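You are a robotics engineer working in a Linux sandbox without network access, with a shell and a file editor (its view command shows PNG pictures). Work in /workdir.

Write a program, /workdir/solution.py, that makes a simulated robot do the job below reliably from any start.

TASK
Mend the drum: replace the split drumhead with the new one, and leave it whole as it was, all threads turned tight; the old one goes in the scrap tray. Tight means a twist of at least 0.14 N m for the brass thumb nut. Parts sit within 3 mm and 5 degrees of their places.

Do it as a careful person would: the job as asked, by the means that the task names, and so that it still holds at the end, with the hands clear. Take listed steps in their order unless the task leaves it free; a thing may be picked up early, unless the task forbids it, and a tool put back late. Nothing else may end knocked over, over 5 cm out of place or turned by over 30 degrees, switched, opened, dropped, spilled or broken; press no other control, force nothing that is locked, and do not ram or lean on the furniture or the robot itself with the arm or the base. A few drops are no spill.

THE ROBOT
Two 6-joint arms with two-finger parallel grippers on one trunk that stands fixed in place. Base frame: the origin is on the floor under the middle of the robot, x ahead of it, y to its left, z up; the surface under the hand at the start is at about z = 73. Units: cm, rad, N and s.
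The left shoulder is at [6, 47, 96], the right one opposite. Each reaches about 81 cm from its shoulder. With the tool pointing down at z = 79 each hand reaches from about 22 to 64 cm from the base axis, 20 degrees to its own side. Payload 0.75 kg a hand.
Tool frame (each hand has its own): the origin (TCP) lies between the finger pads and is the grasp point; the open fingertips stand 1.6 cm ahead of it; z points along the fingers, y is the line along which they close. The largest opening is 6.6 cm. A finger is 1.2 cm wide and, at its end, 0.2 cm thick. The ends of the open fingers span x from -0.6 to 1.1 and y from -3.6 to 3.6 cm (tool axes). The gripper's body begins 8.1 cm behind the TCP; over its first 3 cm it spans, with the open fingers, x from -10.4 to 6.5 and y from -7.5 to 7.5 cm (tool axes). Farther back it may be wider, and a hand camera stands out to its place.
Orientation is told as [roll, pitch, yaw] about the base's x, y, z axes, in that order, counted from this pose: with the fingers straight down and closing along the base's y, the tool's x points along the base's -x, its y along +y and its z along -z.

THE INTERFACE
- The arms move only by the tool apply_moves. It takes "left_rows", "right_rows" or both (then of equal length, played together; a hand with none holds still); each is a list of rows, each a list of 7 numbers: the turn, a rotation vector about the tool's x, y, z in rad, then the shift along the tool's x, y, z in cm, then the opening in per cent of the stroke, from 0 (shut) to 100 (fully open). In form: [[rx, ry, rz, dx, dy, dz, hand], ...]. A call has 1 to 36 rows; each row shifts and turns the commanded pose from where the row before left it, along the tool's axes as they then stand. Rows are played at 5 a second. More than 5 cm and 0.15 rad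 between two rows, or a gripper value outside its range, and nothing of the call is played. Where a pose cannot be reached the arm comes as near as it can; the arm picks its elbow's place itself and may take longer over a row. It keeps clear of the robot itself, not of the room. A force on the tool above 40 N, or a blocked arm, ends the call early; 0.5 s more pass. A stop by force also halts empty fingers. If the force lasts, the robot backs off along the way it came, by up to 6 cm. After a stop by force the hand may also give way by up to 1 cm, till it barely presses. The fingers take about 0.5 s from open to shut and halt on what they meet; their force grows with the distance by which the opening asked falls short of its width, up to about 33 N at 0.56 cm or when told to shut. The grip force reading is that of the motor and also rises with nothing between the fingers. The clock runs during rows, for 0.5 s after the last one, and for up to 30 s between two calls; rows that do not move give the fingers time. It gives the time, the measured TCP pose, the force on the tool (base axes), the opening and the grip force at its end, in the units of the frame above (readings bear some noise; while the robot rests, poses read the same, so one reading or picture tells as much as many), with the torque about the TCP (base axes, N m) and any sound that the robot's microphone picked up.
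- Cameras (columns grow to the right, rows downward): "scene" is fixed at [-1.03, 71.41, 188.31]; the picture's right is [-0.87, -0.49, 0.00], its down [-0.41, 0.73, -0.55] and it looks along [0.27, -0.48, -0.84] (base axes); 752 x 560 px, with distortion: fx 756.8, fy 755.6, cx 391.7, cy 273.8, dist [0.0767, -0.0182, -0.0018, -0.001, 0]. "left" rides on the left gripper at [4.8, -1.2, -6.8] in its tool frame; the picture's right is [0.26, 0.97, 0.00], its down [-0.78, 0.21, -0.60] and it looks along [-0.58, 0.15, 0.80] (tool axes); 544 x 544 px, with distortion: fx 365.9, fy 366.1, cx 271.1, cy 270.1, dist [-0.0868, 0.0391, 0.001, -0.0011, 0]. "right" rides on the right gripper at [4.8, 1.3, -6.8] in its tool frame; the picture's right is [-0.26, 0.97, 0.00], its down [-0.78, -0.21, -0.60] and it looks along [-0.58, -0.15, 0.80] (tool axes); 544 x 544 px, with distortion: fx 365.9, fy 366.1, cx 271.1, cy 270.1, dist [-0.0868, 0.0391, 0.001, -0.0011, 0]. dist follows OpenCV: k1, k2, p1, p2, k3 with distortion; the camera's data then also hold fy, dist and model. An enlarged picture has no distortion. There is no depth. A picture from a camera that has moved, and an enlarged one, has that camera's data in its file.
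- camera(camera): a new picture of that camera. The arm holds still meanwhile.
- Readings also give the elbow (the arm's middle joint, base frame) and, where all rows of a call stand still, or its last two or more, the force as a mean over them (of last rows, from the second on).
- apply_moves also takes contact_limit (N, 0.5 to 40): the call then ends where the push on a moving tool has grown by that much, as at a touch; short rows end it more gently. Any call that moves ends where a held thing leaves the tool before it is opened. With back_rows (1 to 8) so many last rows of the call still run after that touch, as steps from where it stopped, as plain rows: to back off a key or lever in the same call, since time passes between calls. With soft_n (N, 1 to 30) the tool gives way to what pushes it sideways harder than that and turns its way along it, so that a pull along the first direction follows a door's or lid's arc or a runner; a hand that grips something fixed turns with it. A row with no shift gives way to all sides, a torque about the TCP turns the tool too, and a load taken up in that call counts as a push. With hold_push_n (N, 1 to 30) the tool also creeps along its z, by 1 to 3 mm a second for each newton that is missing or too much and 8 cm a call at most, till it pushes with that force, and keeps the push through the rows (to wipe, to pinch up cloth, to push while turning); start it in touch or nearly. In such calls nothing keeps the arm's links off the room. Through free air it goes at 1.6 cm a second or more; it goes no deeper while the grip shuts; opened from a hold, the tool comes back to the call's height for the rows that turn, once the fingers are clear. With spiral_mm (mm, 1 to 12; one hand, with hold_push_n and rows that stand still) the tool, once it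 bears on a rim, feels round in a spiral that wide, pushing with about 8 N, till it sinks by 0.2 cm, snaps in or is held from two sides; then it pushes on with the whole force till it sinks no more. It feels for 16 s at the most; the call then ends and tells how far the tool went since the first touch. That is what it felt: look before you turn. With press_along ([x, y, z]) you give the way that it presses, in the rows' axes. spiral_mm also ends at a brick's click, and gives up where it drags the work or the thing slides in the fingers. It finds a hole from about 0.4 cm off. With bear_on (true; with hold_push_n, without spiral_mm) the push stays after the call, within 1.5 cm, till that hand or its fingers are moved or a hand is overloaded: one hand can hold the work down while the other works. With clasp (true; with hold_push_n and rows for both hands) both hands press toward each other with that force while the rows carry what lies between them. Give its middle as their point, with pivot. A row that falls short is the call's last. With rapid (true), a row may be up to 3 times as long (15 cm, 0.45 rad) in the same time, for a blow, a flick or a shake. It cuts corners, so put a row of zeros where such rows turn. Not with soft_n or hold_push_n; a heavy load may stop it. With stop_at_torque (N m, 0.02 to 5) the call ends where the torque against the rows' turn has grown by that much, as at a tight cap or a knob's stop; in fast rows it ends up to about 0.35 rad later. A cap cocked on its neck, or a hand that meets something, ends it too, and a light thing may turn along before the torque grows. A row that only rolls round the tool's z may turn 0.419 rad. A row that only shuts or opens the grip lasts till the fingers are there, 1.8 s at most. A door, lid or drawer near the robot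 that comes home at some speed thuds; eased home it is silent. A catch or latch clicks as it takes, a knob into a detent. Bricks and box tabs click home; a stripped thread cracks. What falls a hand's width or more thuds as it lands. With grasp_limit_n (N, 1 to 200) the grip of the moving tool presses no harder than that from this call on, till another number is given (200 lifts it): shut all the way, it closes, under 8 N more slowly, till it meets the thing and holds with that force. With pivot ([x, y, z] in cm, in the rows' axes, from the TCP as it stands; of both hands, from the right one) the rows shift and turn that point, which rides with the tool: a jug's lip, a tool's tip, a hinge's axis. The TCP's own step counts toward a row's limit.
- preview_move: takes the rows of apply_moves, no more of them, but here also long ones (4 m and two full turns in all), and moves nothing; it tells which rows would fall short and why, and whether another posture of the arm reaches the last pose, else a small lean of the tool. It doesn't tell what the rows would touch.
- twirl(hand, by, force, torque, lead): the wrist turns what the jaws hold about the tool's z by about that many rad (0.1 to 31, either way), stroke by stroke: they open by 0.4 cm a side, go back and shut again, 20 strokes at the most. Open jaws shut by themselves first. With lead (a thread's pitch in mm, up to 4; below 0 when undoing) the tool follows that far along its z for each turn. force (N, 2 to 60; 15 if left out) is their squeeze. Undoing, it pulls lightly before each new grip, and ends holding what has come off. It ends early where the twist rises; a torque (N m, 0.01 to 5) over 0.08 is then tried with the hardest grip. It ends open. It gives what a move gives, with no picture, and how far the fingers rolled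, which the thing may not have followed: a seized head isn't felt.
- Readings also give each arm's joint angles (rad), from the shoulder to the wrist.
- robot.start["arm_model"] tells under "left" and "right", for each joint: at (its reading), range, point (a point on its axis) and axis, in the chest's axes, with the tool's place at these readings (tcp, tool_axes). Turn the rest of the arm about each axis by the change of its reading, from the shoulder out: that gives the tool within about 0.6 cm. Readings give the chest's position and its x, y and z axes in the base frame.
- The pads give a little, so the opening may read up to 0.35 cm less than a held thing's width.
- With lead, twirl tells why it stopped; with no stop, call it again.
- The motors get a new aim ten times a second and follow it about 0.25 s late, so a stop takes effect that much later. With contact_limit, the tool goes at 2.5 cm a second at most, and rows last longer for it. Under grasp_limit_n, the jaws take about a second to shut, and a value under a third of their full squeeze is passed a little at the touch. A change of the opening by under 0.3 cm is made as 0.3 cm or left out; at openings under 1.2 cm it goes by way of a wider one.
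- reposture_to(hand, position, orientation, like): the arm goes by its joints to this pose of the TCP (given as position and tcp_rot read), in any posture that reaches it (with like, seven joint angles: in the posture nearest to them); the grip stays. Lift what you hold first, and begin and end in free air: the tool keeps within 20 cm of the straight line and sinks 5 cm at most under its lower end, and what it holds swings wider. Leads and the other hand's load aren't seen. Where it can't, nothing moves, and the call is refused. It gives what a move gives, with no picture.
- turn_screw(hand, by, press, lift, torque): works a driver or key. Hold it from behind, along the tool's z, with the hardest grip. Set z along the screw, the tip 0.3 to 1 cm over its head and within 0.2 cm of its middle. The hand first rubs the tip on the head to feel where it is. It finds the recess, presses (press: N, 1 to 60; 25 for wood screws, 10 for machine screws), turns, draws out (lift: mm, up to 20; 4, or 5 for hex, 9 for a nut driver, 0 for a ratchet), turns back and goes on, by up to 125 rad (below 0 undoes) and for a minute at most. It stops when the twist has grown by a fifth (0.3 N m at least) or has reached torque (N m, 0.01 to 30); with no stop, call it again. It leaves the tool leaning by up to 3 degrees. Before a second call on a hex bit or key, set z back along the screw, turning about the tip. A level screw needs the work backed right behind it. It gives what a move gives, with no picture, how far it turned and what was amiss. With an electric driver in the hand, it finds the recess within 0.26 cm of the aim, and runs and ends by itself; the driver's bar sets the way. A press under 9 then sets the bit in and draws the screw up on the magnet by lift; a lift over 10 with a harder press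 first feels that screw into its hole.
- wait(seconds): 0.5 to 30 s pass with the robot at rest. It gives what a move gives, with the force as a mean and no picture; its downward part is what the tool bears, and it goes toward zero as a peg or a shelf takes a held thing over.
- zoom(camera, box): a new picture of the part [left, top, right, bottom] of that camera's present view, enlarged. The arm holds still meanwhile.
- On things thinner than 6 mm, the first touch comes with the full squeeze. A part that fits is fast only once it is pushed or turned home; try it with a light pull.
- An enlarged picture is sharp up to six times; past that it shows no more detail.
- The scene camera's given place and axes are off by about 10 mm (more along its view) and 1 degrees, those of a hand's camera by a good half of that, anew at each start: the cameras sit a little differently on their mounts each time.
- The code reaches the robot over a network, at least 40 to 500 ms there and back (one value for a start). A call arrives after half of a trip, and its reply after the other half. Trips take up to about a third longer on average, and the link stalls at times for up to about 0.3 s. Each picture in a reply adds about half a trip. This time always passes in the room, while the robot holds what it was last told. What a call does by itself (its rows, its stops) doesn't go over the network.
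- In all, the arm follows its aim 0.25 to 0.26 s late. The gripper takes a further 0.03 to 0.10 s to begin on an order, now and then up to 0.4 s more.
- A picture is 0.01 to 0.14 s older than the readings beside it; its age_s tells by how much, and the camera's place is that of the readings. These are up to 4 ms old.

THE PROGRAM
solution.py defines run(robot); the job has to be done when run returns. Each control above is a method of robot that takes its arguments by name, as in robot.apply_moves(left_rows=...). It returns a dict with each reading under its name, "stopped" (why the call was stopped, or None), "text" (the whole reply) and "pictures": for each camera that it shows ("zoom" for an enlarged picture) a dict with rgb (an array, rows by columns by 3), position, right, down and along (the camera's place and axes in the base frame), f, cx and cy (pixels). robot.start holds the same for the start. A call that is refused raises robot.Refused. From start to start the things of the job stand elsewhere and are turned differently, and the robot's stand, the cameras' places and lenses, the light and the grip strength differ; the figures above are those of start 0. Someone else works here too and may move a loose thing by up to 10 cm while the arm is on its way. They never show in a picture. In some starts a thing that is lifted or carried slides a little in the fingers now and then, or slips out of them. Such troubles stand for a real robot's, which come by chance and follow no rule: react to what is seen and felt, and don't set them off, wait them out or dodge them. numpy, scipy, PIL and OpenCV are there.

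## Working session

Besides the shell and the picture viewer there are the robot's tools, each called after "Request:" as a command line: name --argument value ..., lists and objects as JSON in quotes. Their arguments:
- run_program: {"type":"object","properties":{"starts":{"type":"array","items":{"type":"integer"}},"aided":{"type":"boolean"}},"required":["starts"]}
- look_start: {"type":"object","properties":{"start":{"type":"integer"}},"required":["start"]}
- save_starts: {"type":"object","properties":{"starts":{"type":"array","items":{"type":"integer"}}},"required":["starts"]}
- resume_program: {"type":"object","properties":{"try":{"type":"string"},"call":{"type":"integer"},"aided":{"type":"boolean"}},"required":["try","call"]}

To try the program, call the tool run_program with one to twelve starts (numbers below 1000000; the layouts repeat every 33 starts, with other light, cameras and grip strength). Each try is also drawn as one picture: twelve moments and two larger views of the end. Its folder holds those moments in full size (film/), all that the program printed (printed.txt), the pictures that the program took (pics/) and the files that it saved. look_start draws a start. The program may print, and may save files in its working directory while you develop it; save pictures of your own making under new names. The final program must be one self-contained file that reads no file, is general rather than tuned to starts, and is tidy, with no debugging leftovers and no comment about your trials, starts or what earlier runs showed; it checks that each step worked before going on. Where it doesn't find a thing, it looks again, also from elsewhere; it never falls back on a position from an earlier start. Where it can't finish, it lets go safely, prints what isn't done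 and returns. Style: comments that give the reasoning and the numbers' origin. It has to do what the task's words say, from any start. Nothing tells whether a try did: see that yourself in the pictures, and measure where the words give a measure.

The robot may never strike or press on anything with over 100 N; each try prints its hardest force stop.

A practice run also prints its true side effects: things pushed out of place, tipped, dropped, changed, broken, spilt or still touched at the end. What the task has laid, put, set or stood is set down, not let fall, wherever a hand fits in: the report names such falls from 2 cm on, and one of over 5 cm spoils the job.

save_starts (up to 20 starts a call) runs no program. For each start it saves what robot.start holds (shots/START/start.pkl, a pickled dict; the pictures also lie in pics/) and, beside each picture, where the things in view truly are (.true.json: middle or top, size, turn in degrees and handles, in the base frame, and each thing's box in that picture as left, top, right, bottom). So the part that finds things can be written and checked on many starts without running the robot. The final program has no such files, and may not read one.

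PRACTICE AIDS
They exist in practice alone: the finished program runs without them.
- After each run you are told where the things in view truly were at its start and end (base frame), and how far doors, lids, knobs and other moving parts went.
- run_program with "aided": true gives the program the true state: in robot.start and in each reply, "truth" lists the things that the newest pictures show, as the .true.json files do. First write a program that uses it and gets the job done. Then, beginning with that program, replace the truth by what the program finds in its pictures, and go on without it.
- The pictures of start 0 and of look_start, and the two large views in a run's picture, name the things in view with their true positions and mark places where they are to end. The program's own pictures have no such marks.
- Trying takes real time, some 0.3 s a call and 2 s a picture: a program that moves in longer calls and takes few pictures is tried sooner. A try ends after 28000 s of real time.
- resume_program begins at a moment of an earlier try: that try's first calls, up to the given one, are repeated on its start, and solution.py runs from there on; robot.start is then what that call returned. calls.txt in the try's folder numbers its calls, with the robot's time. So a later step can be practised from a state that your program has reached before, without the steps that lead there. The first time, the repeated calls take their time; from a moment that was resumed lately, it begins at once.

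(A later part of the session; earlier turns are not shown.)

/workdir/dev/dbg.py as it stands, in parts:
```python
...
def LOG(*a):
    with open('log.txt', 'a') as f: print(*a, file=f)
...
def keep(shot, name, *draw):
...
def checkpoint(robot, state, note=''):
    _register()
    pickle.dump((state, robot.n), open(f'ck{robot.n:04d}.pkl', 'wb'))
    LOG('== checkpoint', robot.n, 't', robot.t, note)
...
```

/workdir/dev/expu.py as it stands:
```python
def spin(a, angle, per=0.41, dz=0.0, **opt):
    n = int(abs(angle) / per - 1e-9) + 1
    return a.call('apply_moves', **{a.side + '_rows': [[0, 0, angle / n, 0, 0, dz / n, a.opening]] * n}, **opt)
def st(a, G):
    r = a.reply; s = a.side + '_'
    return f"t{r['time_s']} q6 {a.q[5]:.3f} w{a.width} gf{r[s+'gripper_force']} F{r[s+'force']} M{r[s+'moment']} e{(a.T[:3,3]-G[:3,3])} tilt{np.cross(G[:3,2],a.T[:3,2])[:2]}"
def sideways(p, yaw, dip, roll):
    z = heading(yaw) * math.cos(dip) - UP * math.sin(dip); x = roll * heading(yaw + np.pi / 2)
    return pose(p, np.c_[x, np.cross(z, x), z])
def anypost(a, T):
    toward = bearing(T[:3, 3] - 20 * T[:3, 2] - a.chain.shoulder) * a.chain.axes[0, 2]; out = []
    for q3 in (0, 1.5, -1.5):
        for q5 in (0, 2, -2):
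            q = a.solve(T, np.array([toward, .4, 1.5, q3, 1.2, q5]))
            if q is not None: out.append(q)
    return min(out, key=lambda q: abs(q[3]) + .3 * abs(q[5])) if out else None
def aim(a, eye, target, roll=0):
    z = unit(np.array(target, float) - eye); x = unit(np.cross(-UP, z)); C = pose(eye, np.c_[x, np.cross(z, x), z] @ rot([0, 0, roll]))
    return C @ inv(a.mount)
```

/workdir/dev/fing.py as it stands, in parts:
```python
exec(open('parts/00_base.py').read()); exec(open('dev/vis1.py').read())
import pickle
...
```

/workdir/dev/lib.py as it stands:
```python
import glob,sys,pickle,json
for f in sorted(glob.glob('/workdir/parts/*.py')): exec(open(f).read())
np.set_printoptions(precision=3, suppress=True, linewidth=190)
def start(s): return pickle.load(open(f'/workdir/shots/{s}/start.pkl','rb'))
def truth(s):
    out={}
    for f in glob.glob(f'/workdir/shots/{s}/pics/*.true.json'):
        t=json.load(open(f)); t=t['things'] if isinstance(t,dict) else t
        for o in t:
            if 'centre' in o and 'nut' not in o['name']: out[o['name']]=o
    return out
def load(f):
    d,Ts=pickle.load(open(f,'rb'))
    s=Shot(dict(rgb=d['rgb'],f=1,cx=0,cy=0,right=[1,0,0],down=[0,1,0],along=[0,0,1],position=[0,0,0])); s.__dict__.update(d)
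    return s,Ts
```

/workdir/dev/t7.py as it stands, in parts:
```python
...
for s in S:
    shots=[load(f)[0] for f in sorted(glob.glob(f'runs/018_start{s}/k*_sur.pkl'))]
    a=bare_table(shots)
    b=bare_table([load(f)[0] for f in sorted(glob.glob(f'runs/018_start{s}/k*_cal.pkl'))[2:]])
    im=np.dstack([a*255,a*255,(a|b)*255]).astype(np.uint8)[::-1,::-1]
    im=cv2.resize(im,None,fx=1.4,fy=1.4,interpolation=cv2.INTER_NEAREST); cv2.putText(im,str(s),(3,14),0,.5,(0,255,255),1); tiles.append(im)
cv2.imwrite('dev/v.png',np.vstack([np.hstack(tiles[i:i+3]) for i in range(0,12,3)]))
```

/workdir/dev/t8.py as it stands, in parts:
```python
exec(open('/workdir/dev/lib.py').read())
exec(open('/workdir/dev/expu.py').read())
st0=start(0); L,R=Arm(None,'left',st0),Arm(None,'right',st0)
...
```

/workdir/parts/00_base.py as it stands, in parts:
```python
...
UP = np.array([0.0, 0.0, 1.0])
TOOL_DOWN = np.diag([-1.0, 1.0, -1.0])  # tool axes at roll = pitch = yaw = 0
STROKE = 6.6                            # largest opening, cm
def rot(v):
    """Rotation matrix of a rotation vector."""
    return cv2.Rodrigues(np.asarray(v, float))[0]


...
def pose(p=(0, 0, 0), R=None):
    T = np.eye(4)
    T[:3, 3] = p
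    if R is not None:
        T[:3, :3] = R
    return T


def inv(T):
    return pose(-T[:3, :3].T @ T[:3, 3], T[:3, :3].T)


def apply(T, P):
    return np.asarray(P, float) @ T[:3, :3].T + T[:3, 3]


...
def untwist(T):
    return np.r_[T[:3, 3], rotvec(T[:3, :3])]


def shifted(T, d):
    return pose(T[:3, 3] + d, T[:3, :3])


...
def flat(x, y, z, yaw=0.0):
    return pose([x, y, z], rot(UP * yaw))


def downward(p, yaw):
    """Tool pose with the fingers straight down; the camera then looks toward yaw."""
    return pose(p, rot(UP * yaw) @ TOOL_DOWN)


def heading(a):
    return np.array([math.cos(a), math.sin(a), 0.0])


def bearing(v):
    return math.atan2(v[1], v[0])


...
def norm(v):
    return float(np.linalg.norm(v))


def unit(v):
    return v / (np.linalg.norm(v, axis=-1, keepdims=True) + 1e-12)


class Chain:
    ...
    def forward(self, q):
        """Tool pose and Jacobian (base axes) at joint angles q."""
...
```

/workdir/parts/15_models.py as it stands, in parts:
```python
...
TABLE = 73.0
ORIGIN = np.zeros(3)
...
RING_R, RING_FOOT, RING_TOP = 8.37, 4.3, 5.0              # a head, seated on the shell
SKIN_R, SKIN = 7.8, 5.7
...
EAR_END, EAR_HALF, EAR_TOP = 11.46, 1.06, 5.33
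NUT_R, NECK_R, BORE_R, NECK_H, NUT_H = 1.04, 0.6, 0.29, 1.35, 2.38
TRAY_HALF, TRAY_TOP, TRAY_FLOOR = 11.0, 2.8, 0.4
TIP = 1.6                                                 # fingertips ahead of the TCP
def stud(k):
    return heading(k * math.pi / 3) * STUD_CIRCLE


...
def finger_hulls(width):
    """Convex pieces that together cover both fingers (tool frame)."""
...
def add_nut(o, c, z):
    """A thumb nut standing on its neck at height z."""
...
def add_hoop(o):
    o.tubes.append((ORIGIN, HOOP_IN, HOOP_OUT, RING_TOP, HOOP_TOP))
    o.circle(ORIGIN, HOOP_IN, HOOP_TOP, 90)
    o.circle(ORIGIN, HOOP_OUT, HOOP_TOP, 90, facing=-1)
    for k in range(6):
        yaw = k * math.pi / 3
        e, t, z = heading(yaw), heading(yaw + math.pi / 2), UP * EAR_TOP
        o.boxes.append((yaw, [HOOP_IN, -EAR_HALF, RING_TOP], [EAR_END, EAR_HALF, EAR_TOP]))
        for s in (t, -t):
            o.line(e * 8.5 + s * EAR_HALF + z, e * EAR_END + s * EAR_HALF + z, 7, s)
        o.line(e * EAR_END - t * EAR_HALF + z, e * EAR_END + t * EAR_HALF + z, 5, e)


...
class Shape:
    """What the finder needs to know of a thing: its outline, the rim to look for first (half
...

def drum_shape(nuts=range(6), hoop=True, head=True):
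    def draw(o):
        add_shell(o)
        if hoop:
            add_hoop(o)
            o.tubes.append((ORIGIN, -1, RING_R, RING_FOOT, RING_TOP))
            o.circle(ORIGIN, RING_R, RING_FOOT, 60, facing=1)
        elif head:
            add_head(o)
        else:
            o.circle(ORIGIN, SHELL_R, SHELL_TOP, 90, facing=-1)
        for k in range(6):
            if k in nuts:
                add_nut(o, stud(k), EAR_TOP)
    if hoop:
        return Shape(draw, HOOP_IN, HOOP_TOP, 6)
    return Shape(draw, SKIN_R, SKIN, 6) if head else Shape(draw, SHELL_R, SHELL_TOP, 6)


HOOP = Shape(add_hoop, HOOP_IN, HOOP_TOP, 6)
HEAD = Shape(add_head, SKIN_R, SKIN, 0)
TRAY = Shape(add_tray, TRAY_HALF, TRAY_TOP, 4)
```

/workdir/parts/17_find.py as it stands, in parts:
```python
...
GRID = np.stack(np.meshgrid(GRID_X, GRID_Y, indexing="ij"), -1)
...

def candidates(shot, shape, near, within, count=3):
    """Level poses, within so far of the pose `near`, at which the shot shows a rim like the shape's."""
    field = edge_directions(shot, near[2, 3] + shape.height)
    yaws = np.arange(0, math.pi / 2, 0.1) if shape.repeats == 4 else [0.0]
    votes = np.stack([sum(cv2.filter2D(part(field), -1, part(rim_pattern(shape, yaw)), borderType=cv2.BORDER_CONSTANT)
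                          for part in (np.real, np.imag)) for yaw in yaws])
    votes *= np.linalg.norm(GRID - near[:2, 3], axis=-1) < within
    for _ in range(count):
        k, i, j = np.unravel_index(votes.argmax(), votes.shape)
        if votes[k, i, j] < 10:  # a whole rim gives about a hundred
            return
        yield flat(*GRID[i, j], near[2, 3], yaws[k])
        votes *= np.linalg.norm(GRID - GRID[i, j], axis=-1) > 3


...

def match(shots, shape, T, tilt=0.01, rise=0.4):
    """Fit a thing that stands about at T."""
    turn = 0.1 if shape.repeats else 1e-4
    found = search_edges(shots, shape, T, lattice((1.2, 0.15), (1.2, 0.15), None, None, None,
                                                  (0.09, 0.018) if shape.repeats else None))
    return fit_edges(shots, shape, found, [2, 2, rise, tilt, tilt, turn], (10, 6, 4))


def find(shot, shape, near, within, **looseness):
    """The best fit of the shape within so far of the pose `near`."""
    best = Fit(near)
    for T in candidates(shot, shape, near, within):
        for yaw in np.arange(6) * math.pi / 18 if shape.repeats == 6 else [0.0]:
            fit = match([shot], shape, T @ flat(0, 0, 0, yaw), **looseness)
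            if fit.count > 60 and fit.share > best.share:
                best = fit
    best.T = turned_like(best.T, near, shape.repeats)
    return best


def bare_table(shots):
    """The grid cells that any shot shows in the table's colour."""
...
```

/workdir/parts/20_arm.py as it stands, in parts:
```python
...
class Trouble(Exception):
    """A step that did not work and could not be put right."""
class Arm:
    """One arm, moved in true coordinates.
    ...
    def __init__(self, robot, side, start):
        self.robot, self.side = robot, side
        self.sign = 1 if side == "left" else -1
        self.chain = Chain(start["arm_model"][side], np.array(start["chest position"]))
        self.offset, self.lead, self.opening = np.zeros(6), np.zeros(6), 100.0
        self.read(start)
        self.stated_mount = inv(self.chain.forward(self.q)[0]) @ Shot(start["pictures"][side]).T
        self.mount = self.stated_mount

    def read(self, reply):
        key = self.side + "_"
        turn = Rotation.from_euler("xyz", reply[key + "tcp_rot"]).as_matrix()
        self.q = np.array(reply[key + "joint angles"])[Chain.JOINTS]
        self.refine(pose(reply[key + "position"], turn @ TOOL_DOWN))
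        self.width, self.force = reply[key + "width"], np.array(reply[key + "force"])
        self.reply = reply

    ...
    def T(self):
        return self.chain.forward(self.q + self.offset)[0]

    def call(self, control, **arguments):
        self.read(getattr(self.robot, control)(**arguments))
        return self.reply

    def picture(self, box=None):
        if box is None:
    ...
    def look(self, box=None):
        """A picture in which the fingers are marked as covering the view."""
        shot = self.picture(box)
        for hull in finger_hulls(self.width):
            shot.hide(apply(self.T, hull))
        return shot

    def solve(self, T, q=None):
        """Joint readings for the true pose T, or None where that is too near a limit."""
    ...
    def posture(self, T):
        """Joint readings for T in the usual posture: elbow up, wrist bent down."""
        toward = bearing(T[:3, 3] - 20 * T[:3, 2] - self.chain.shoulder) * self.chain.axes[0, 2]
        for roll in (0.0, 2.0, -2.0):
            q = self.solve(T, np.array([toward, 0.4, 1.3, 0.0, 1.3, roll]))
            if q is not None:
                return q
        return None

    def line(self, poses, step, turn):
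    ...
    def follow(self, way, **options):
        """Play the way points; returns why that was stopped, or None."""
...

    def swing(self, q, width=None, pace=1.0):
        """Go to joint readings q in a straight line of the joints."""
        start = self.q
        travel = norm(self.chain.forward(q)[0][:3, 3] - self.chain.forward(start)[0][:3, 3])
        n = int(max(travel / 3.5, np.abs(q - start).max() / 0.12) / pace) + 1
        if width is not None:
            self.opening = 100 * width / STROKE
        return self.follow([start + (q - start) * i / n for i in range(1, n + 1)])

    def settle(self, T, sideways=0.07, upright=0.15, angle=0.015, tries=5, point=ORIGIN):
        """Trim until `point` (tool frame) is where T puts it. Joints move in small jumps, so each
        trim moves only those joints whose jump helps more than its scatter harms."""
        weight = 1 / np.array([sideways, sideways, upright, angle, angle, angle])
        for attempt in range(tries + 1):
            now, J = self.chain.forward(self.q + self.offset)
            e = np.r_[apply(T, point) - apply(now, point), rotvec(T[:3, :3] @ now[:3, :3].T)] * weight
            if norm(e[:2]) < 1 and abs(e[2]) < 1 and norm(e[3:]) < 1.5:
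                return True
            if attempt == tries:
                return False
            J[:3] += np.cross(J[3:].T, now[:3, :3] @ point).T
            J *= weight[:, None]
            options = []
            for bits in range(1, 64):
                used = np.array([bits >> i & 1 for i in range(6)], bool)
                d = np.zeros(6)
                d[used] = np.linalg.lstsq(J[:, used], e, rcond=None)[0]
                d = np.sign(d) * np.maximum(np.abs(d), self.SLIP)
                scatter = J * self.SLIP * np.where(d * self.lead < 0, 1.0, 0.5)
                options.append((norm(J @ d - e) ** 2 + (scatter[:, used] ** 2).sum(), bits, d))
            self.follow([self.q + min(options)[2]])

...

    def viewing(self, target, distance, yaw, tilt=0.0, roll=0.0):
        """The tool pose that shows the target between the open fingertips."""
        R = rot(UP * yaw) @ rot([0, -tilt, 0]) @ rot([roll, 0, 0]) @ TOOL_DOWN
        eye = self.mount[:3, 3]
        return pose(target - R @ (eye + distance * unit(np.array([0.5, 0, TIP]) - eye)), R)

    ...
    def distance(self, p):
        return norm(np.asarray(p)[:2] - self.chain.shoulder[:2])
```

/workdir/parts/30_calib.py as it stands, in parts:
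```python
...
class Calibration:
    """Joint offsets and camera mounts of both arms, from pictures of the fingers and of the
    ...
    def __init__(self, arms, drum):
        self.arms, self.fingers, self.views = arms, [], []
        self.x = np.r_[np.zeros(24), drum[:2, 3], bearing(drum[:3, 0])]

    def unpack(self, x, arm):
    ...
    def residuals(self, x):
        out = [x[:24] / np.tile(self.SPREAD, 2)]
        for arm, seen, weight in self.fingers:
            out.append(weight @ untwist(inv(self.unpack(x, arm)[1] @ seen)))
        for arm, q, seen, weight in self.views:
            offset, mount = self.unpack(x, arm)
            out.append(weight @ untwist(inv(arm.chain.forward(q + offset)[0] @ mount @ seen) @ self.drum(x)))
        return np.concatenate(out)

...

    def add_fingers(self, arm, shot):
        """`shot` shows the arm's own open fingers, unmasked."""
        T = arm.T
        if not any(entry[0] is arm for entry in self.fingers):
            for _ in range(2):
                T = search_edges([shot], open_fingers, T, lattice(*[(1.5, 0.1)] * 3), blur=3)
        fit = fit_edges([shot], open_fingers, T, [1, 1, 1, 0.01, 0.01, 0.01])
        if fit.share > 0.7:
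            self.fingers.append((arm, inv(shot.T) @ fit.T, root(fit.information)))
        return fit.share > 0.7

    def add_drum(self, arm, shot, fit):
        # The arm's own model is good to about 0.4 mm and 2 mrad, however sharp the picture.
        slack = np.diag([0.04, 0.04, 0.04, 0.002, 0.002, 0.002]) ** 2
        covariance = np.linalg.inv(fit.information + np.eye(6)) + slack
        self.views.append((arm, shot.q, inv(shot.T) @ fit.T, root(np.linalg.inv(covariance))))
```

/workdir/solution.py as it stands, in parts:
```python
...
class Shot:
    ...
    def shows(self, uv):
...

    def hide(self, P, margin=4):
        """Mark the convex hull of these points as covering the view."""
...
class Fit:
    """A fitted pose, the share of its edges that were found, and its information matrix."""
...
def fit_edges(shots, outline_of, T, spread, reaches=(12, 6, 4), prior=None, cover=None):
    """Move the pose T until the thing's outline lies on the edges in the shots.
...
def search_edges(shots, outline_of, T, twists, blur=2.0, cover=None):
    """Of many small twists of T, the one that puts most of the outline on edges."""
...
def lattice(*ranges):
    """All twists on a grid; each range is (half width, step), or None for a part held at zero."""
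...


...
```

```bash
cd /workdir; cat > parts/18_bench.py <<'E'


# ---------------------------------------------------------------- room on the table

PLATFORM_EDGE, PLATFORM_TOP = 19.5, 83.5  # the robot's own stand
CLUTTER_TOP = 100.0                       # whatever is not part of the job is taken to be this tall

# Corners of the gripper's rail, motor housing, camera and wrist (tool frame).
GRIPPER = np.array([[x, y, z] for xs, ys, zs in (((-2.0, 2.3), (-7.5, -4, 4, 7.5), (-7.5, -10)),
                                                 ((-11, -6), (-3, 3), (-8.5, -13.5)),
                                                 ((4, 8.5), (-3.5, 3.5), (-6, -10)),
                                                 ((-4, 4), (-4, 4), (-15, -20, -24)))
                    for x in xs for y in ys for z in zs])


class Thing:
    """Something that stands on the table: its pose, its footprint and its height."""

    def __init__(self, T, half, top, square=False):
        self.T, self.half, self.top, self.square = T, half, top, square

    @property
    def at(self):
        return self.T[:3, 3]

    def gap(self, P):
        """Level distance from the footprint to each point; below zero inside it."""
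        o = (P[..., :2] - self.at[:2]) @ self.T[:2, :2]
        if not self.square:
            return np.linalg.norm(o, axis=-1) - self.half
        o = np.abs(o) - self.half
        return np.linalg.norm(np.maximum(o, 0), axis=-1) + np.minimum(o.max(-1), 0)


class Bench:
    """The table's edges, the things of the job, and the clutter that has to be left alone."""

    def __init__(self, bare, things):
        self.things = things
        for thing in things:
            bare = bare | (thing.gap(GRID) < 3.5)  # with the strip that it hides from the cameras
        count, labels, stats, _ = cv2.connectedComponentsWithStats(
            cv2.morphologyEx(bare.astype(np.uint8), cv2.MORPH_OPEN, np.ones((9, 9))))
        top = labels == 1 + stats[1:, cv2.CC_STAT_AREA].argmax()
        rows, columns = top[top.sum(1) > 60][:60], top[:, top.sum(0) > 20]
        # Floor of the table's colour makes bulges, so each edge is taken where most of it lies.
        self.near = max(GRID_X[int(np.percentile(columns.argmax(0), 75))], PLATFORM_EDGE + 1.5)
        self.right = GRID_Y[int(np.percentile(rows.argmax(1), 80))]
        self.left = GRID_Y[-1 - int(np.percentile(rows[:, ::-1].argmax(1), 80))]
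        clutter = ~bare & (self.from_edge(GRID) > 4)
        clutter = cv2.morphologyEx(clutter.astype(np.uint8), cv2.MORPH_OPEN, np.ones((4, 4)))
        self.clutter = cv2.distanceTransform(1 - clutter, cv2.DIST_L2, 5) * CELL

    def from_edge(self, P):
        return np.minimum(P[..., 0] - self.near, np.minimum(P[..., 1] - self.right, self.left - P[..., 1]))

    def from_clutter(self, P):
        i = np.round((P[..., :2] - GRID[0, 0]) / CELL).astype(int)
        return self.clutter[np.clip(i[..., 0], 0, len(GRID_X) - 1), np.clip(i[..., 1], 0, len(GRID_Y) - 1)]

    def room(self, P, besides=()):
        """Level distance from each point to the nearest thing or clutter."""
        return np.min([self.from_clutter(P)] + [t.gap(P) for t in self.things if t not in besides], 0)

    def clearance(self, P, besides=()):
        """How far the nearest of the points stays from everything, over it or beside it."""
        z = P[:, 2]
        gaps = [z - TABLE, np.maximum(P[:, 0] - PLATFORM_EDGE, z - PLATFORM_TOP),
                np.maximum(self.from_clutter(P), z - CLUTTER_TOP)]
        gaps += [np.maximum(t.gap(P), z - TABLE - t.top) for t in self.things if t not in besides]
        return float(np.min(gaps))
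E
cat > dev/t9.py <<'E'
exec(open('/workdir/dev/lib.py').read())
exec(open('/workdir/dev/expu.py').read())
S=[0,2,4,11,13,16,18,22,23,24,29,31]; tiles=[]
for s in S:
    shots=[load(f)[0] for f in sorted(glob.glob(f'runs/018_start{s}/k*_sur.pkl'))]
    D=load(sorted(glob.glob(f'runs/018_start{s}/k*_sur.pkl'))[0])[1][0]
    def best(shape,z,other):
        fs=[find(sh,shape,flat(45,0,z),100) for sh in shots]
        return max([f for f in fs if norm(f.T[:2,3]-D[:2,3])>15],key=lambda f:f.share*f.count**.1).T
    H,Tr=best(HEAD,72.5,D),best(TRAY,73,D)
    things=[Thing(D,11.5,7.8),Thing(H,8.4,5.3),Thing(Tr,11,2.8,True)]
    b=Bench(bare_table(shots+[load(f)[0] for f in sorted(glob.glob(f'runs/018_start{s}/k*_cal.pkl'))[2:]]),things); pickle.dump(b,open(f'/tmp/bench{s}.pkl','wb'))
    print(s,b.near,b.right,b.left,H[:2,3],Tr[:2,3])
    im=np.dstack([np.clip(b.room(GRID)*20,0,255),np.clip(b.from_clutter(GRID)*20,0,255),(b.from_edge(GRID)>0)*255]).astype(np.uint8)[::-1,::-1]
    im=cv2.resize(im,None,fx=1.2,fy=1.2,interpolation=cv2.INTER_NEAREST); cv2.putText(im,str(s),(3,14),0,.5,(0,255,255),1); tiles.append(im)
cv2.imwrite('dev/v.png',np.vstack([np.hstack(tiles[i:i+3]) for i in range(0,12,3)]))
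E
python3 dev/t9.py
```

```text
0 21.0 -70.0 69.5 [ 40.793 -33.059] [34.178 29.078]
2 22.0 -80.5 60.5 [ 36.864 -45.118] [42.467 26.515]
4 27.0 -80.5 59.5 [ 40.785 -39.337] [55.703 24.931]
11 26.5 -71.5 70.0 [ 47.37  -32.314] [57.57  31.978]
13 22.5 -74.5 66.0 [ 37.523 -36.75 ] [48.635 31.036]
16 22.5 -64.5 75.5 [ 35.677 -22.933] [41.799 32.105]
18 23.0 -75.5 65.0 [ 50.421 -36.415] [37.904 20.588]
22 27.0 -52.5 29.5 [ 47.976 -32.212] [51.152 29.587]
23 22.0 -75.0 64.0 [ 52.441 -34.471] [38.783 31.276]
24 27.5 -65.0 74.5 [ 40.8   -23.593] [41.937 32.542]
29 23.0 -75.5 64.5 [ 43.054 -30.339] [41.746 30.893]
31 22.5 -70.0 70.5 [ 35.849 -32.79 ] [46.088 31.   ]
```

```bash
cd /workdir; python3 - <<'E'
s=open('parts/18_bench.py').read()
s=s.replace('''        rows, columns = top[top.sum(1) > 60][:60], top[:, top.sum(0) > 20]
        # Floor of the table's colour makes bulges, so each edge is taken where most of it lies.
        self.near = max(GRID_X[int(np.percentile(columns.argmax(0), 75))], PLATFORM_EDGE + 1.5)
''','''        # Floor of the table's colour makes bulges, so each edge is taken where most of it lies.
        columns = top[:, top.sum(0) > 40]
        self.near = max(GRID_X[int(np.percentile(columns.argmax(0), 75))], PLATFORM_EDGE + 1.5)
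        rows = top[(GRID_X > self.near + 3) & (GRID_X < self.near + 35)]
''').replace("count, labels","_, labels")
open('parts/18_bench.py','w').write(s)
E
python3 dev/t9.py | cut -c1-22 | tr '\n' ';'
```

```text
0 21.0 -70.0 70.0 [ 40;2 22.0 -80.5 60.5 [ 36;4 26.5 -80.5 60.0 [ 40;11 26.5 -70.5 71.0 [ 4;13 22.5 -74.5 66.5 [ 3;16 22.5 -64.5 76.0 [ 3;18 23.0 -76.0 65.5 [ 5;22 27.0 -71.5 71.0 [ 4;23 22.0 -75.0 65.0 [ 5;24 27.5 -65.5 74.5 [ 4;29 23.0 -75.5 65.5 [ 4;31 22.5 -70.0 71.0 [ 3;
```

View /workdir/dev/v.png

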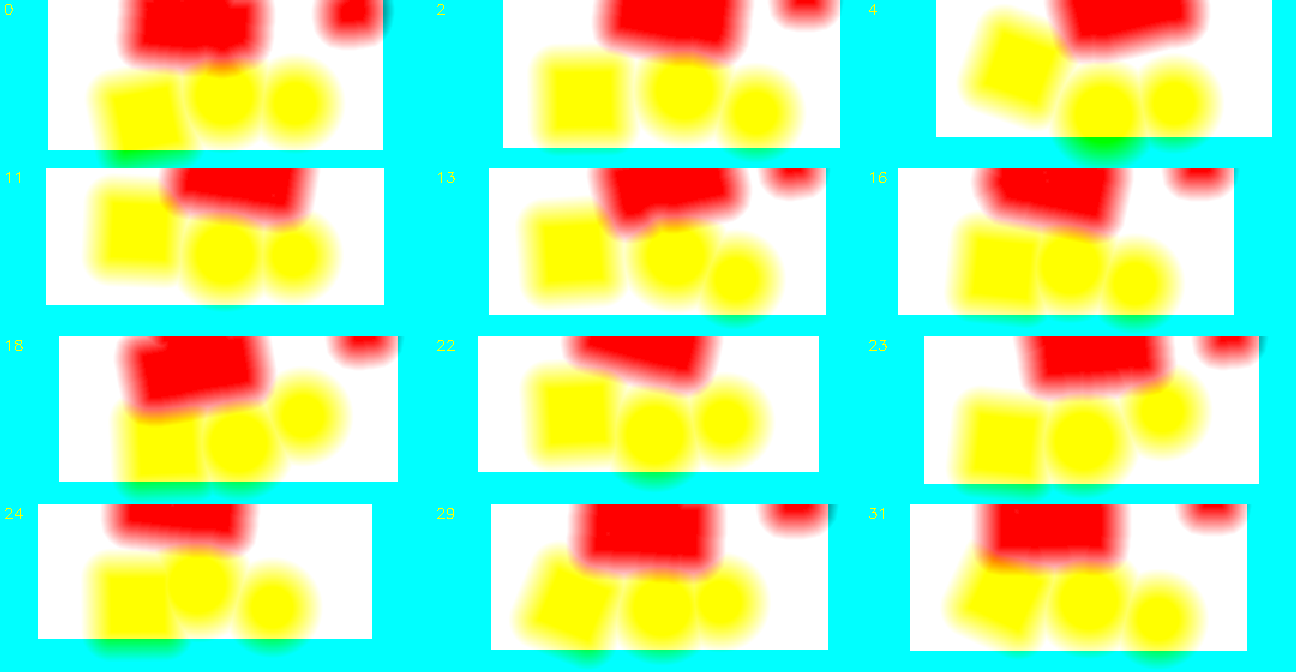

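```bash
cd /workdir; cat > dev/t10.py <<'E'
exec(open('/workdir/dev/lib.py').read())
exec(open('/workdir/dev/expu.py').read())
S=[0,2,4,11,13,16,18,22,23,24,29,31]
for s in S[int(sys.argv[1])::2]:
    b=pickle.load(open(f'/tmp/bench{s}.pkl','rb')); st0=start(s); L,R=Arm(None,'left',st0),Arm(None,'right',st0)
    D,H,Tr=b.things; print('start',s,D.at[:2].round(),H.at[:2].round(),Tr.at[:2].round())
    for name,a,th,z,dip in[('oldpick',L,D,5.3,.61),('olddrop',L,Tr,4.2,.45),('newpick',R,H,4.7,.42),('newlay ',R,D,8.9,.33)]:
        row=''
        for deg in range(-130,131,10):
            yaw=math.radians(deg); c=' '
            for roll in(1,-1):
                T=sideways(th.at*[1,1,0]+UP*(73+z)-heading(yaw)*9,yaw,dip,roll)
                qs=[anypost(a,shifted(T,-heading(yaw)*k)) for k in(0,4)]
                if any(q is None for q in qs): continue
                cl=min(b.clearance(apply(shifted(T,-heading(yaw)*k),GRIPPER),[D] if th is D else []) for k in(0,4))
                w=a.distance(T[:3,3]-24*T[:3,2])
                c=max(c,'.' if cl<.4 else ('#' if w>18 else '!'),key=' .!#'.index)
            row+=c
        print('  ',name,'|'+row+'|')
E
(python3 dev/t10.py 0 > /tmp/a.txt &  python3 dev/t10.py 1 > /tmp/b.txt; wait); echo "           |-130         0          130|"; cat /tmp/a.txt /tmp/b.txt
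```

```text
           |-130         0          130|
start 0 [44. -4.] [ 41. -33.] [34. 29.]
   oldpick |  ########.....            |
   olddrop |######.... ...........     |
   newpick |     .......... ....###### |
   newlay  |           ....... #....## |
start 4 [ 36. -10.] [ 41. -39.] [56. 25.]
   oldpick | ###### ......             |
   olddrop |    ##############.        |
   newpick |    .......... .....###### |
   newlay  |          ........ .#....##|
start 13 [ 47. -12.] [ 38. -37.] [49. 31.]
   oldpick |   #########.              |
   olddrop |  ########. .....###       |
   newpick |    ........... ....#######|
   newlay  |          #.....# .....##  |
start 18 [ 39. -10.] [ 50. -36.] [38. 21.]
   oldpick |  ##### ......             |
   olddrop |#######.. .........        |
   newpick |      ............######   |
   newlay  |          ........ ####....|
start 23 [40. -2.] [ 52. -34.] [39. 31.]
   oldpick | #######.......            |
   olddrop |#######...............     |
   newpick |      ...........#######   |
   newlay  |           ....... ####### |
start 29 [41. -6.] [ 43. -30.] [42. 31.]
   oldpick | #######......             |
   olddrop | #######.............      |
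   newpick |      .............####### |
   newlay  |           ....... #...... |
start 2 [ 46. -15.] [ 37. -45.] [42. 27.]
   oldpick |    #######.               |
   olddrop | #######.. ........#       |
   newpick | ............  .....###### |
   newlay  |         #....... #...#### |
start 11 [48. -4.] [ 47. -32.] [58. 32.]
   oldpick |   ##### #####             |
   olddrop |    ###############        |
   newpick |      ......... ..#######  |
   newlay  |           .....####.....  |
start 16 [43.  4.] [ 36. -23.] [42. 32.]
   oldpick | ####### .......           |
   olddrop | #######... ..........     |
   newpick |       .......... ...######|
   newlay  |             .....#....##  |
start 22 [43. -3.] [ 48. -32.] [51. 30.]
   oldpick | ########......            |
   olddrop |   ######## ....#...       |
   newpick |      ......... ..#######  |
   newlay  |           ....... ###.... |
start 24 [50.  8.] [ 41. -24.] [42. 33.]
   oldpick |  ####### #######          |
   olddrop | #######... ..........     |
   newpick |       .............#######|
   newlay  |              #### ...##   |
start 31 [43. -4.] [ 36. -33.] [46. 31.]
   oldpick |  #######......            |
   olddrop |  #######.. ......#..      |
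   newpick |    ...........  ....######|
   newlay  |           ....... ....### |
```

```bash
cd /workdir; python3 - <<'E'
s=open('parts/20_arm.py').read()
s=s[:s.index('    def viewing')]+'''    def roll(self, angle, advance=0.0, pace=0.41, **options):
        """Turn the wrist alone, `pace` rad a row, going `advance` cm along the fingers meanwhile."""
        n = math.ceil(abs(angle) / pace)
        rows = [[0.0, 0.0, angle / n, 0.0, 0.0, advance / n, self.opening]] * n
        return self.call("apply_moves", **{self.side + "_rows": rows}, **options)["stopped"]

    @property
    def rolled(self):
        """The wrist's turn from its middle, counted about the tool's z."""
        return -self.sign * self.q[5]

    def upright(self, p, rolled):
        """The pose with the fingers straight down at p and the wrist rolled about that far."""
        return downward(p, self.toward(p) - rolled + self.sign * self.offset[5])

    def viewing(self, target, distance, lean, yaw=0.0, roll=0.0):
        """The tool pose that shows the target between the open fingertips."""
        R = rot(UP * self.toward(target)) @ rot([0, -lean, 0]) @ rot(UP * yaw) @ rot([roll, 0, 0]) @ TOOL_DOWN
        eye = self.mount[:3, 3]
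        return pose(target - R @ (eye + distance * unit(np.array([0.5, 0, TIP]) - eye)), R)

    def toward(self, p):
        return bearing(p[:2] - self.chain.shoulder[:2])

    def distance(self, P):
        return np.linalg.norm(P[..., :2] - self.chain.shoulder[:2], axis=-1)
'''
s=s.replace('''        self.read(getattr(self.robot, control)(**arguments))
        return self.reply''','''        self.read(getattr(self.robot, control)(**arguments))
        if self.reply["stopped"]:
            self.lead = self.SAG.copy()  # a stop sets the command to where the arm is
        return self.reply''')
s=s.replace('''        self.offset, self.lead, self.opening = np.zeros(6), np.zeros(6), 100.0
''','''        self.offset, self.lead, self.opening = np.zeros(6), np.zeros(6), 100.0
        self.load = np.zeros((0, 3))  # points of what the hand holds (tool frame)
''')
s=s.replace('''        """Joint readings for T in the usual posture: elbow up, wrist bent down."""
        toward = bearing(T[:3, 3] - 20 * T[:3, 2] - self.chain.shoulder) * self.chain.axes[0, 2]
        for roll in (0.0, 2.0, -2.0):
            q = self.solve(T, np.array([toward, 0.4, 1.3, 0.0, 1.3, roll]))
            if q is not None:
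                return q
        return None
''','''        """Joint readings for T with the elbow up and the wrist bent down or aside, or None."""
        toward = self.toward(T[:3, 3] - 20 * T[:3, 2]) * self.chain.axes[0, 2]  # the wrist is 20 cm back
        for forearm in (0.0, 1.3, -1.3):
            for roll in (0.0, 2.0, -2.0):
                q = self.solve(T, np.array([toward, 0.4, 1.4, forearm, 1.3, roll]))
                if q is not None and abs(q[3]) < 2.0:
                    return q
        return None
''')
open('parts/20_arm.py','w').write(s)

s=open('parts/30_calib.py').read()
s=s.replace('''        self.x = np.r_[np.zeros(24), drum[:2, 3], bearing(drum[:3, 0])]
''','''        self.x = self.guess = np.r_[np.zeros(24), drum[:2, 3], bearing(drum[:3, 0])]
''').replace('''out = [x[:24] / np.tile(self.SPREAD, 2)]''','''out = [(x - self.guess) / np.r_[self.SPREAD, self.SPREAD, 10, 10, 0.5]]''')
open('parts/30_calib.py','w').write(s)

s=open('parts/17_find.py').read()
s=s[:s.index('def match')]+'''def match(shots, shape, T, tilt=0.01, rise=0.3, step=0.15):
    """Fit a thing that stands within eight steps (cm) of T."""
    turn = (0.6 * step, 0.12 * step) if shape.repeats else None
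    found = search_edges(shots, shape, T, lattice((8 * step, step), (8 * step, step), None, None, None, turn))
    return fit_edges(shots, shape, found, [2, 2, rise, tilt, tilt, 0.1 if turn else 1e-4], (10, 6, 4))


'''+s[s.index('def find'):]
s=s.replace('''def candidates(shot, shape, near, within, count=3):
    """Level poses, within so far of the pose `near`, at which the shot shows a rim like the shape's."""''','''def candidates(shot, shape, near, allowed, count=3):
    """Level poses at the height of `near`, in the allowed cells, where a rim like the shape's shows."""''')
s=s.replace("votes *= np.linalg.norm(GRID - near[:2, 3], axis=-1) < within","votes *= allowed")
s=s.replace('''def find(shot, shape, near, within, **looseness):
    """The best fit of the shape within so far of the pose `near`."""
    best = Fit(near)
    for T in candidates(shot, shape, near, within):''','''def find(shot, shape, near, within, others=(), **looseness):
    """The best fit of the shape within so far of the pose `near`, and clear of the other things."""
    best, allowed = Fit(near), np.linalg.norm(GRID - near[:2, 3], axis=-1) < within
    for thing in others:
        allowed &= thing.gap(GRID) > 0
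    for T in candidates(shot, shape, near, allowed):''')
open('parts/17_find.py','w').write(s)

s=open('parts/15_models.py').read()
s=s.replace('''def drum_shape(nuts=range(6), hoop=True, head=True):
''','''def drum_shape(nuts, hoop, head):
    """The drum as far as it is put together; `nuts` tells how high each stands above its ear."""
''').replace('''        for k in range(6):
            if k in nuts:
                add_nut(o, stud(k), EAR_TOP)
''','''        for k, lift in nuts.items():
            add_nut(o, stud(k), EAR_TOP + lift)
''').replace('''HOOP = Shape(''','''NUT = Shape(lambda o: add_nut(o, ORIGIN, 0.0), NUT_R, NUT_H, 0)
HOOP = Shape(''')
open('parts/15_models.py','w').write(s)

s=open('parts/00_base.py').read()
s=s.replace('''def downward(''','''def levelled(T, z):
    return flat(T[0, 3], T[1, 3], z, bearing(T[:3, 0]))


def lean_of(T):
    """The angle between a pose's z axis and the vertical."""
    return math.acos(min(1.0, abs(T[2, 2])))


def downward(''')
open('parts/00_base.py','w').write(s)
E
cat > parts/40_workshop.py <<'E'


# ---------------------------------------------------------------- seeing and getting about

REACH = 56.0   # level distance from a shoulder at which the fingers can still work straight down
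SEEN = 0.72    # share of its edges that a thing in view shows; other things give 0.5 at most
MOVED = 13.0   # how far from its last place a loose thing is looked for


class Workshop:
    """Both arms, what is known of the table, and how far the drum is taken apart."""

    # Bearing toward the robot's middle, distance from the shoulder and lean of each survey view.
    SURVEY = [(1.1, 28, 0.05), (0.8, 40, 0.25), (0.0, 36, 0.25), (0.15, 22, -0.1)]
    # Distance, lean, yaw and roll of the calibration views: they turn each wrist joint both ways.
    CALIBRATION = [(32, 0.1, 0, 0), (27, 0, -0.8, 0), (27, 0, 0.8, 0),
                   (24, 0.5, 0, 0), (26, 0.1, 0, 0.3), (26, 0.1, 0, -0.3)]

    def __init__(self, robot):
        self.arms = [Arm(robot, side, robot.start) for side in ("left", "right")]
        self.nuts = {k: 0.0 for k in range(6)}  # those on their studs, and how high above the ear
        self.hoop_on = self.head_on = True
        self.bench = None

    @property
    def drum_shape(self):
        return drum_shape(self.nuts, self.hoop_on, self.head_on)

    def other(self, arm):
        return self.arms[1 - self.arms.index(arm)]

    @staticmethod
    def home(arm):
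        return arm.posture(downward([24, arm.sign * 42, 108], 0))

    def survey(self):
        """Calibrate both arms on the drum, then map the table with the same pictures."""
        for arm in self.arms:
            arm.swing(self.home(arm))
        for height in (112, 118):
            shots = []
            for arm in self.arms:
                for inward, distance, lean in self.SURVEY:
                    yaw = -arm.sign * inward
                    place = arm.chain.shoulder * [1, 1, 0] + heading(yaw) * distance + UP * height
                    arm.swing(arm.posture(pose(place, rot(UP * yaw) @ rot([0, -lean, 0]) @ TOOL_DOWN)))
                    shots.append((arm, arm.picture()))
            drum = self.best_of(shots, self.drum_shape, TABLE, tilt=0.06, rise=2)
            drum = None if drum is None else self.calibrate(drum, shots)
            if drum is None:
                continue
            self.drum = Thing(drum, EAR_END, EAR_TOP + NUT_H + 0.7)
            head = self.best_of(shots, HEAD, TABLE - 0.5, others=[self.drum])  # its rest is lower than the shell
            tray = self.best_of(shots, TRAY, TABLE, others=[self.drum])
            if head is not None and tray is not None:
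                self.new_head, self.tray = Thing(head, RING_R, SKIN - 0.5), Thing(tray, TRAY_HALF, TRAY_TOP, True)
                self.bench = Bench(bare_table([s for _, s in shots]), [self.drum, self.new_head, self.tray])
                LOG('bench', drum[:2, 3], head[:2, 3], tray[:2, 3], self.bench.near, self.bench.right, self.bench.left)  #dbg
                return
        raise Trouble("the drum, the new head and the tray were not all found")

    def best_of(self, shots, shape, z, **options):
        """The level pose from the nearest of the shots that show the shape well, or None."""
        found = []
        for arm, shot in shots:
            self.place_shot(arm, shot)
            fit = find(shot, shape, flat(45, 0, z), 100, **options)
            if fit.share > 0.8:
                found.append((norm(fit.T[:3, 3] - shot.T[:3, 3]) - 100 * fit.share, len(found), fit.T))
        return levelled(min(found)[2], z) if found else None

    @staticmethod
    def place_shot(arm, shot):
        """Give a shot taken with open fingers the pose that the newest calibration tells."""
        T = arm.chain.forward(shot.q + arm.offset)[0]
        shot.T, shot.hidden[:] = T @ arm.mount, 0
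        for hull in finger_hulls(STROKE):
            shot.hide(apply(T, hull))

    def calibrate(self, drum, shots):
        """Returns the drum's pose, or None. The views are taken anew if they disagree, as they do
        where the drum is moved meanwhile."""
        for _ in range(3):
            calibration = Calibration(self.arms, drum)
            for arm in self.arms:
                for i, (distance, lean, yaw, roll) in enumerate(self.CALIBRATION):
                    postures = (arm.posture(arm.viewing(drum[:3, 3] + UP * 6, distance, lean + more, yaw, roll))
                                for more in (0, 0.15, 0.3, 0.45, 0.6))
                    q = next((q for q in postures if q is not None), None)
                    if q is None:
                        continue
                    arm.swing(q)
                    shot = arm.picture()
                    if i < 3 and calibration.add_fingers(arm, shot):
                        calibration.solve()
                    self.place_shot(arm, shot)
                    shots.append((arm, shot))
                    fit = find(shot, self.drum_shape, drum, MOVED, tilt=0.06, rise=2)
                    if fit.share > SEEN:
                        fit = fit_edges([shot], self.drum_shape, fit.T, [2, 2, 2, 0.06, 0.06, 0.1], (6, 4))
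                        calibration.add_drum(arm, shot, fit)
                        drum = calibration.solve()
                    LOG('cal', arm.side, i, round(fit.share, 2), fit.count, untwist(inv(drum) @ fit.T))  #dbg
                arm.swing(self.home(arm))
            LOG('cal', calibration.x, (calibration.residuals(calibration.x) ** 2).sum())  #dbg
            if calibration.sound():
                return drum
        return None

    def clearance(self, arm, T, besides=()):
        fingers = [[0, side * (arm.opening * STROKE / 200 + 0.3), TIP] for side in (1, -1)]
        return self.bench.clearance(apply(T, np.vstack([GRIPPER, fingers, arm.load])), besides)

    def go(self, arm, q, width=None, pace=1.0, company=False):
        """Swing to q through free air, by a higher way where the direct one passes too close.
        The other arm makes way first, unless its company is wanted."""
        other = self.other(arm)
        if not company and np.abs(other.q - self.home(other)).max() > 0.2:
            self.go(other, self.home(other), company=True)
        A, B = (arm.chain.forward(x + arm.offset)[0] for x in (arm.q, q))
        margin = min(2.0, self.clearance(arm, A) - 0.2, self.clearance(arm, B) - 0.2)
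        for rise in (0, 3, 6, 10, 16):
            stops = [self.raised(arm, arm.q, rise), self.raised(arm, q, rise), q] if rise else [q]
            way = [a + (b - a) * t for a, b in zip([arm.q] + stops, stops) for t in np.linspace(0.05, 1, 20)]
            if all(self.clearance(arm, arm.chain.forward(x + arm.offset)[0]) > margin for x in way):
                break
        else:
            stops = [self.raised(arm, arm.q, 10), self.home(arm), self.raised(arm, q, 10), q]
        LOG('go', arm.side, B[:3, 3], 'rise', rise, len(stops), round(margin, 1))  #dbg
        return arm.swing(*stops, width=width, pace=pace)

    @staticmethod
    def raised(arm, q, rise):
        """The posture that much higher; drawn in a little where it would be out of reach."""
        T = arm.chain.forward(q + arm.offset)[0]
        for inward in (0.0, 0.3, 0.6, 1.0):
            higher = arm.solve(shifted(T, rise * (UP - inward * heading(arm.toward(T[:3, 3])))), q)
            if higher is not None:
                return higher
        return q

    def view(self, arm, target, distance, yaw=0.0, **options):
        """Take the open hand to where it sees the target; returns the picture, or None."""
        for lean in (0, 0.15, -0.15, 0.3, -0.3, 0.45, 0.6, 0.75):
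            T = arm.viewing(target, distance, lean, yaw)
            q = arm.posture(T) if self.clearance(arm, T) > 3 else None
            if q is not None:
                self.go(arm, q, STROKE, **options)
                return arm.look()
        return None

    def locate(self, thing, shape, name, arm=None):
        """Bring a thing's pose up to date, from farther and farther off until it is seen."""
        arm = arm or min(self.arms, key=lambda a: a.distance(thing.at))
        others = [t for t in self.bench.things if t is not thing and t.half > 5]
        for looker, distance, yaw in ((arm, 27, 0), (arm, 38, 0.5), (self.other(arm), 38, 0), (arm, 42, -0.5)):
            shot = self.view(looker, thing.at + UP * shape.height, distance, yaw)
            if shot is None:
                continue
            fit = match([shot], shape, thing.T)
            if fit.share < SEEN + 0.1:
                fit = max(fit, find(shot, shape, thing.T, MOVED, others), key=lambda f: f.share)
            keep(shot, name, (shape, fit.T)); LOG('locate', name, round(fit.share, 2), fit.count, untwist(inv(thing.T) @ fit.T))  #dbg
            if fit.share > SEEN:
                thing.T = levelled(fit.T, thing.at[2])
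                return fit
        raise Trouble(f"the {name} is not to be seen")

    def close_look(self, arm, thing, shape, step=0.1):
        """Fit a thing from where the hand is; its pose as this camera tells it, or None."""
        shot = arm.look()
        fit = match([shot], shape, thing.T, tilt=0.005, rise=0.2, step=step)
        keep(shot, 'close', (shape, fit.T)); LOG('close', round(fit.share, 2), fit.count, untwist(inv(thing.T) @ fit.T))  #dbg
        if fit.share < SEEN or fit.count < 30:
            return None, shot
        thing.T = levelled(fit.T, thing.at[2])
        return fit.T, shot
E
python3 - <<'E'
s=open('/workdir/parts/20_arm.py').read()
old=s[s.index('    def swing'):s.index('    def settle')]
s=s.replace(old,'''    def swing(self, *stops, width=None, pace=1.0):
        """Go through these joint readings in straight lines of the joints."""
        way = []
        for a, b in zip((self.q,) + stops, stops):
            travel = norm(self.chain.forward(b)[0][:3, 3] - self.chain.forward(a)[0][:3, 3])
            n = int(max(travel / 3.5, np.abs(b - a).max() / 0.12) / pace) + 1
            way += [a + (b - a) * i / n for i in range(1, n + 1)]
        if width is not None:
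            self.opening = 100 * width / STROKE
        return self.follow(way)

''')
open('/workdir/parts/20_arm.py','w').write(s)
s=open('/workdir/parts/30_calib.py').read()
s=s.replace('''    def add_fingers''','''    def sound(self):
        """Whether each arm has views enough, and they agree to within their stated errors."""
        enough = all(sum(v[0] is arm for v in self.views) >= 4 and any(f[0] is arm for f in self.fingers)
                     for arm in self.arms)
        return enough and np.mean(self.residuals(self.x) ** 2) < 1.5

    def add_fingers''')
open('/workdir/parts/30_calib.py','w').write(s)
E
cat > dev/build.py <<'E'
import sys,glob,base64,zlib,re
# usage: build.py [dev files...] [checkpoint.pkl]
src=''.join(open(f).read() for f in sorted(glob.glob('/workdir/parts/*.py')))
args=sys.argv[1:]
if args:
    ck=[a for a in args if a.endswith('.pkl')]
    src+=open('/workdir/dev/dbg.py').read()
    src+='\nCK = %r\n'%(base64.b64encode(zlib.compress(open(ck[0],'rb').read())) if ck else None)
    src+=''.join(open(a).read() for a in args if a.endswith('.py'))
else:
    src=''.join(l for l in src.splitlines(True) if not l.rstrip().endswith('#dbg'))
compile(src,'solution.py','exec')
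open('/workdir/solution.py','w').write(src)
E
sed -i "2s/.*/exec(''.join(open(f).read() for f in sorted(glob.glob('\/workdir\/parts\/*.py'))))/" dev/lib.py; head -3 dev/lib.py; cat dev/exp5.py dev/exp6.py | cut -c1-260
```

```text
import glob,sys,pickle,json
exec(''.join(open(f).read() for f in sorted(glob.glob('/workdir/parts/*.py'))))
np.set_printoptions(precision=3, suppress=True, linewidth=190)
def run(robot):
    robot, (L, R, drum) = restore(robot); L.robot = R.robot = robot
    k = min(range(6), key=lambda k: R.distance(apply(drum, stud(k))))
    G = pose(apply(drum, stud(k) + UP * (7.0 + TIP)), R.T[:3,:3])
    def tr(box=[220, 130, 340, 250]):
        L.look(box); return f"{brief(robot, 'shell')[9:]} {[(t['centre'], t['yaw'], t['tilt']) for t in things(robot, 'nut') if norm(np.array(t['centre'][:2]) - G[:2, 3]) < 4]}"
    R.move(shifted(R.T, UP * .7), step=.3); LOG(st(R, G))
    shot = R.look(); f = fit_edges([shot], drum_outline(), drum, [.8, .8, .1, .005, .005, .05], (24, 12, 6, 4)); LOG('near', f.share, untwist(inv(drum) @ f.T)); drum = f.T
    keep(shot, 'own', (drum_outline(), drum))
    G = pose(apply(drum, stud(k) + UP * (6.8 + TIP)), downward(ORIGIN, bearing(R.T[:3, 0]) + np.pi)[:3, :3])
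    LOG(R.settle(G))
    for i in range(2):
        R.hand(0, 15); spin(R, 2.9 - R.q[5]); LOG('turned', st(R, G), tr())
        R.hand(3.2); spin(R, -2.9 - R.q[5])
    checkpoint(robot, (L, R, drum))
    R.hand(0, 200); spin(R, 2.2); LOG(st(R, G), tr())
    for i in range(34):
        spin(R, .05); LOG(st(R, G), tr())
        if R.width < 1.9: break
    keep(R.look(), 'own')
def run(robot):
    robot, (L, R, drum) = restore(robot); L.robot = R.robot = robot
    k = min(range(6), key=lambda k: R.distance(apply(drum, stud(k))))
    G = pose(apply(drum, stud(k) + UP * (7.0 + TIP)), R.T[:3,:3])
    def tr(box=[220, 130, 340, 250]):
        L.look(box); return f"{brief(robot, 'shell')[9:]} {[(t['centre'], t['yaw'], t['tilt']) for t in things(robot, 'nut') if norm(np.array(t['centre'][:2]) - G[:2, 3]) < 4]}"
    R.hand(0, 200); spin(R, 3.0); LOG(st(R, G), tr())
    R.hand(3.2); spin(R, -2.9 - R.q[5]); R.hand(0)
    checkpoint(robot, (L, R, drum))
    for i in range(36):
        spin(R, .12); LOG(st(R, G), tr())
        if R.width < 1.9: break
    keep(R.look(), 'own')
```

```bash
cd /workdir; wc -l parts/*.py; python3 dev/build.py && python3 -c "exec(open('solution.py').read()); print('ok', Workshop, Bench)"; grep -n "def " parts/20_arm.py parts/40_workshop.py; cat runs/013_start3/log.txt | cut -c1-200 | sed -n '1,6p'; ls runs/014_start3 runs/015_start3 | head -20
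```

```text
  132 parts/00_base.py
  227 parts/10_vision.py
  133 parts/15_models.py
   90 parts/17_find.py
   72 parts/18_bench.py
  206 parts/20_arm.py
   66 parts/30_calib.py
  177 parts/40_workshop.py
 1103 total
ok <class '__main__.Workshop'> <class '__main__.Bench'>
parts/20_arm.py:22:    def __init__(self, robot, side, start):
parts/20_arm.py:32:    def read(self, reply):
parts/20_arm.py:40:    def refine(self, stated):
parts/20_arm.py:47:    def T(self):
parts/20_arm.py:50:    def call(self, control, **arguments):
parts/20_arm.py:56:    def picture(self, box=None):
parts/20_arm.py:65:    def look(self, box=None):
parts/20_arm.py:72:    def solve(self, T, q=None):
parts/20_arm.py:82:    def posture(self, T):
parts/20_arm.py:92:    def line(self, poses, step, turn):
parts/20_arm.py:106:    def rows(self, way):
parts/20_arm.py:123:    def follow(self, way, **options):
parts/20_arm.py:132:    def move(self, *poses, step=3.5, turn=0.12, width=None, **options):
parts/20_arm.py:141:    def swing(self, *stops, width=None, pace=1.0):
parts/20_arm.py:152:    def settle(self, T, sideways=0.07, upright=0.15, angle=0.015, tries=5, point=ORIGIN):
parts/20_arm.py:175:    def hand(self, width, force=None):
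parts/20_arm.py:181:    def roll(self, angle, advance=0.0, pace=0.41, **options):
parts/20_arm.py:188:    def rolled(self):
parts/20_arm.py:192:    def upright(self, p, rolled):
parts/20_arm.py:196:    def viewing(self, target, distance, lean, yaw=0.0, roll=0.0):
parts/20_arm.py:202:    def toward(self, p):
parts/20_arm.py:205:    def distance(self, P):
parts/40_workshop.py:19:    def __init__(self, robot):
parts/40_workshop.py:26:    def drum_shape(self):
parts/40_workshop.py:29:    def other(self, arm):
parts/40_workshop.py:33:    def home(arm):
parts/40_workshop.py:36:    def survey(self):
parts/40_workshop.py:62:    def best_of(self, shots, shape, z, **options):
parts/40_workshop.py:73:    def place_shot(arm, shot):
parts/40_workshop.py:80:    def calibrate(self, drum, shots):
parts/40_workshop.py:110:    def clearance(self, arm, T, besides=()):
parts/40_workshop.py:114:    def go(self, arm, q, width=None, pace=1.0, company=False):
parts/40_workshop.py:133:    def raised(arm, q, rise):
parts/40_workshop.py:142:    def view(self, arm, target, distance, yaw=0.0, **options):
parts/40_workshop.py:152:    def locate(self, thing, shape, name, arm=None):
parts/40_workshop.py:169:    def close_look(self, arm, thing, shape, step=0.1):
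lifted t225.2 q6 -2.911 w2.1 gf16.1 F[0.8, 0.5, -7.7] M[0.26, -0.17, -0.05] e[ 0.066 -0.045  1.398] tilt[ 0.005 -0.004]
       rum shell [44.0, -7.5, 76.2] y-87.0 t0 [([39.6, -16.8, 81.9], -100.0, 0)]
== checkpoint 145 t 225.2 
True t232.1 q6 -2.889 w2.1 gf16.3 F[8.8, 7.4, -4.2] M[0.17, -0.08, -0.04] e[-0.143 -0.021  0.58 ] tilt[-0.003 -0.011]
down t234.4 q6 -2.904 w2.1 gf16.4 F[-4.3, -3.5, 11.7] M[-0.25, 0.18, 0.08] e[-0.316 -0.089 -0.051] tilt[ 0.001 -0.   ]
       rum shell [44.0, -7.5, 76.2] y-87.0 t0 [([39.1, -16.9, 80.5], -101.0, 0)]
runs/014_start3:
calls.txt
ck0194.pkl
film
film.png
k001_own.pkl
k001_own.png
k002_own.pkl
k002_own.png
log.txt
pics
printed.txt
solution.py

runs/015_start3:
calls.txt
ck0200.pkl
film
film.png
k001_own.pkl
```

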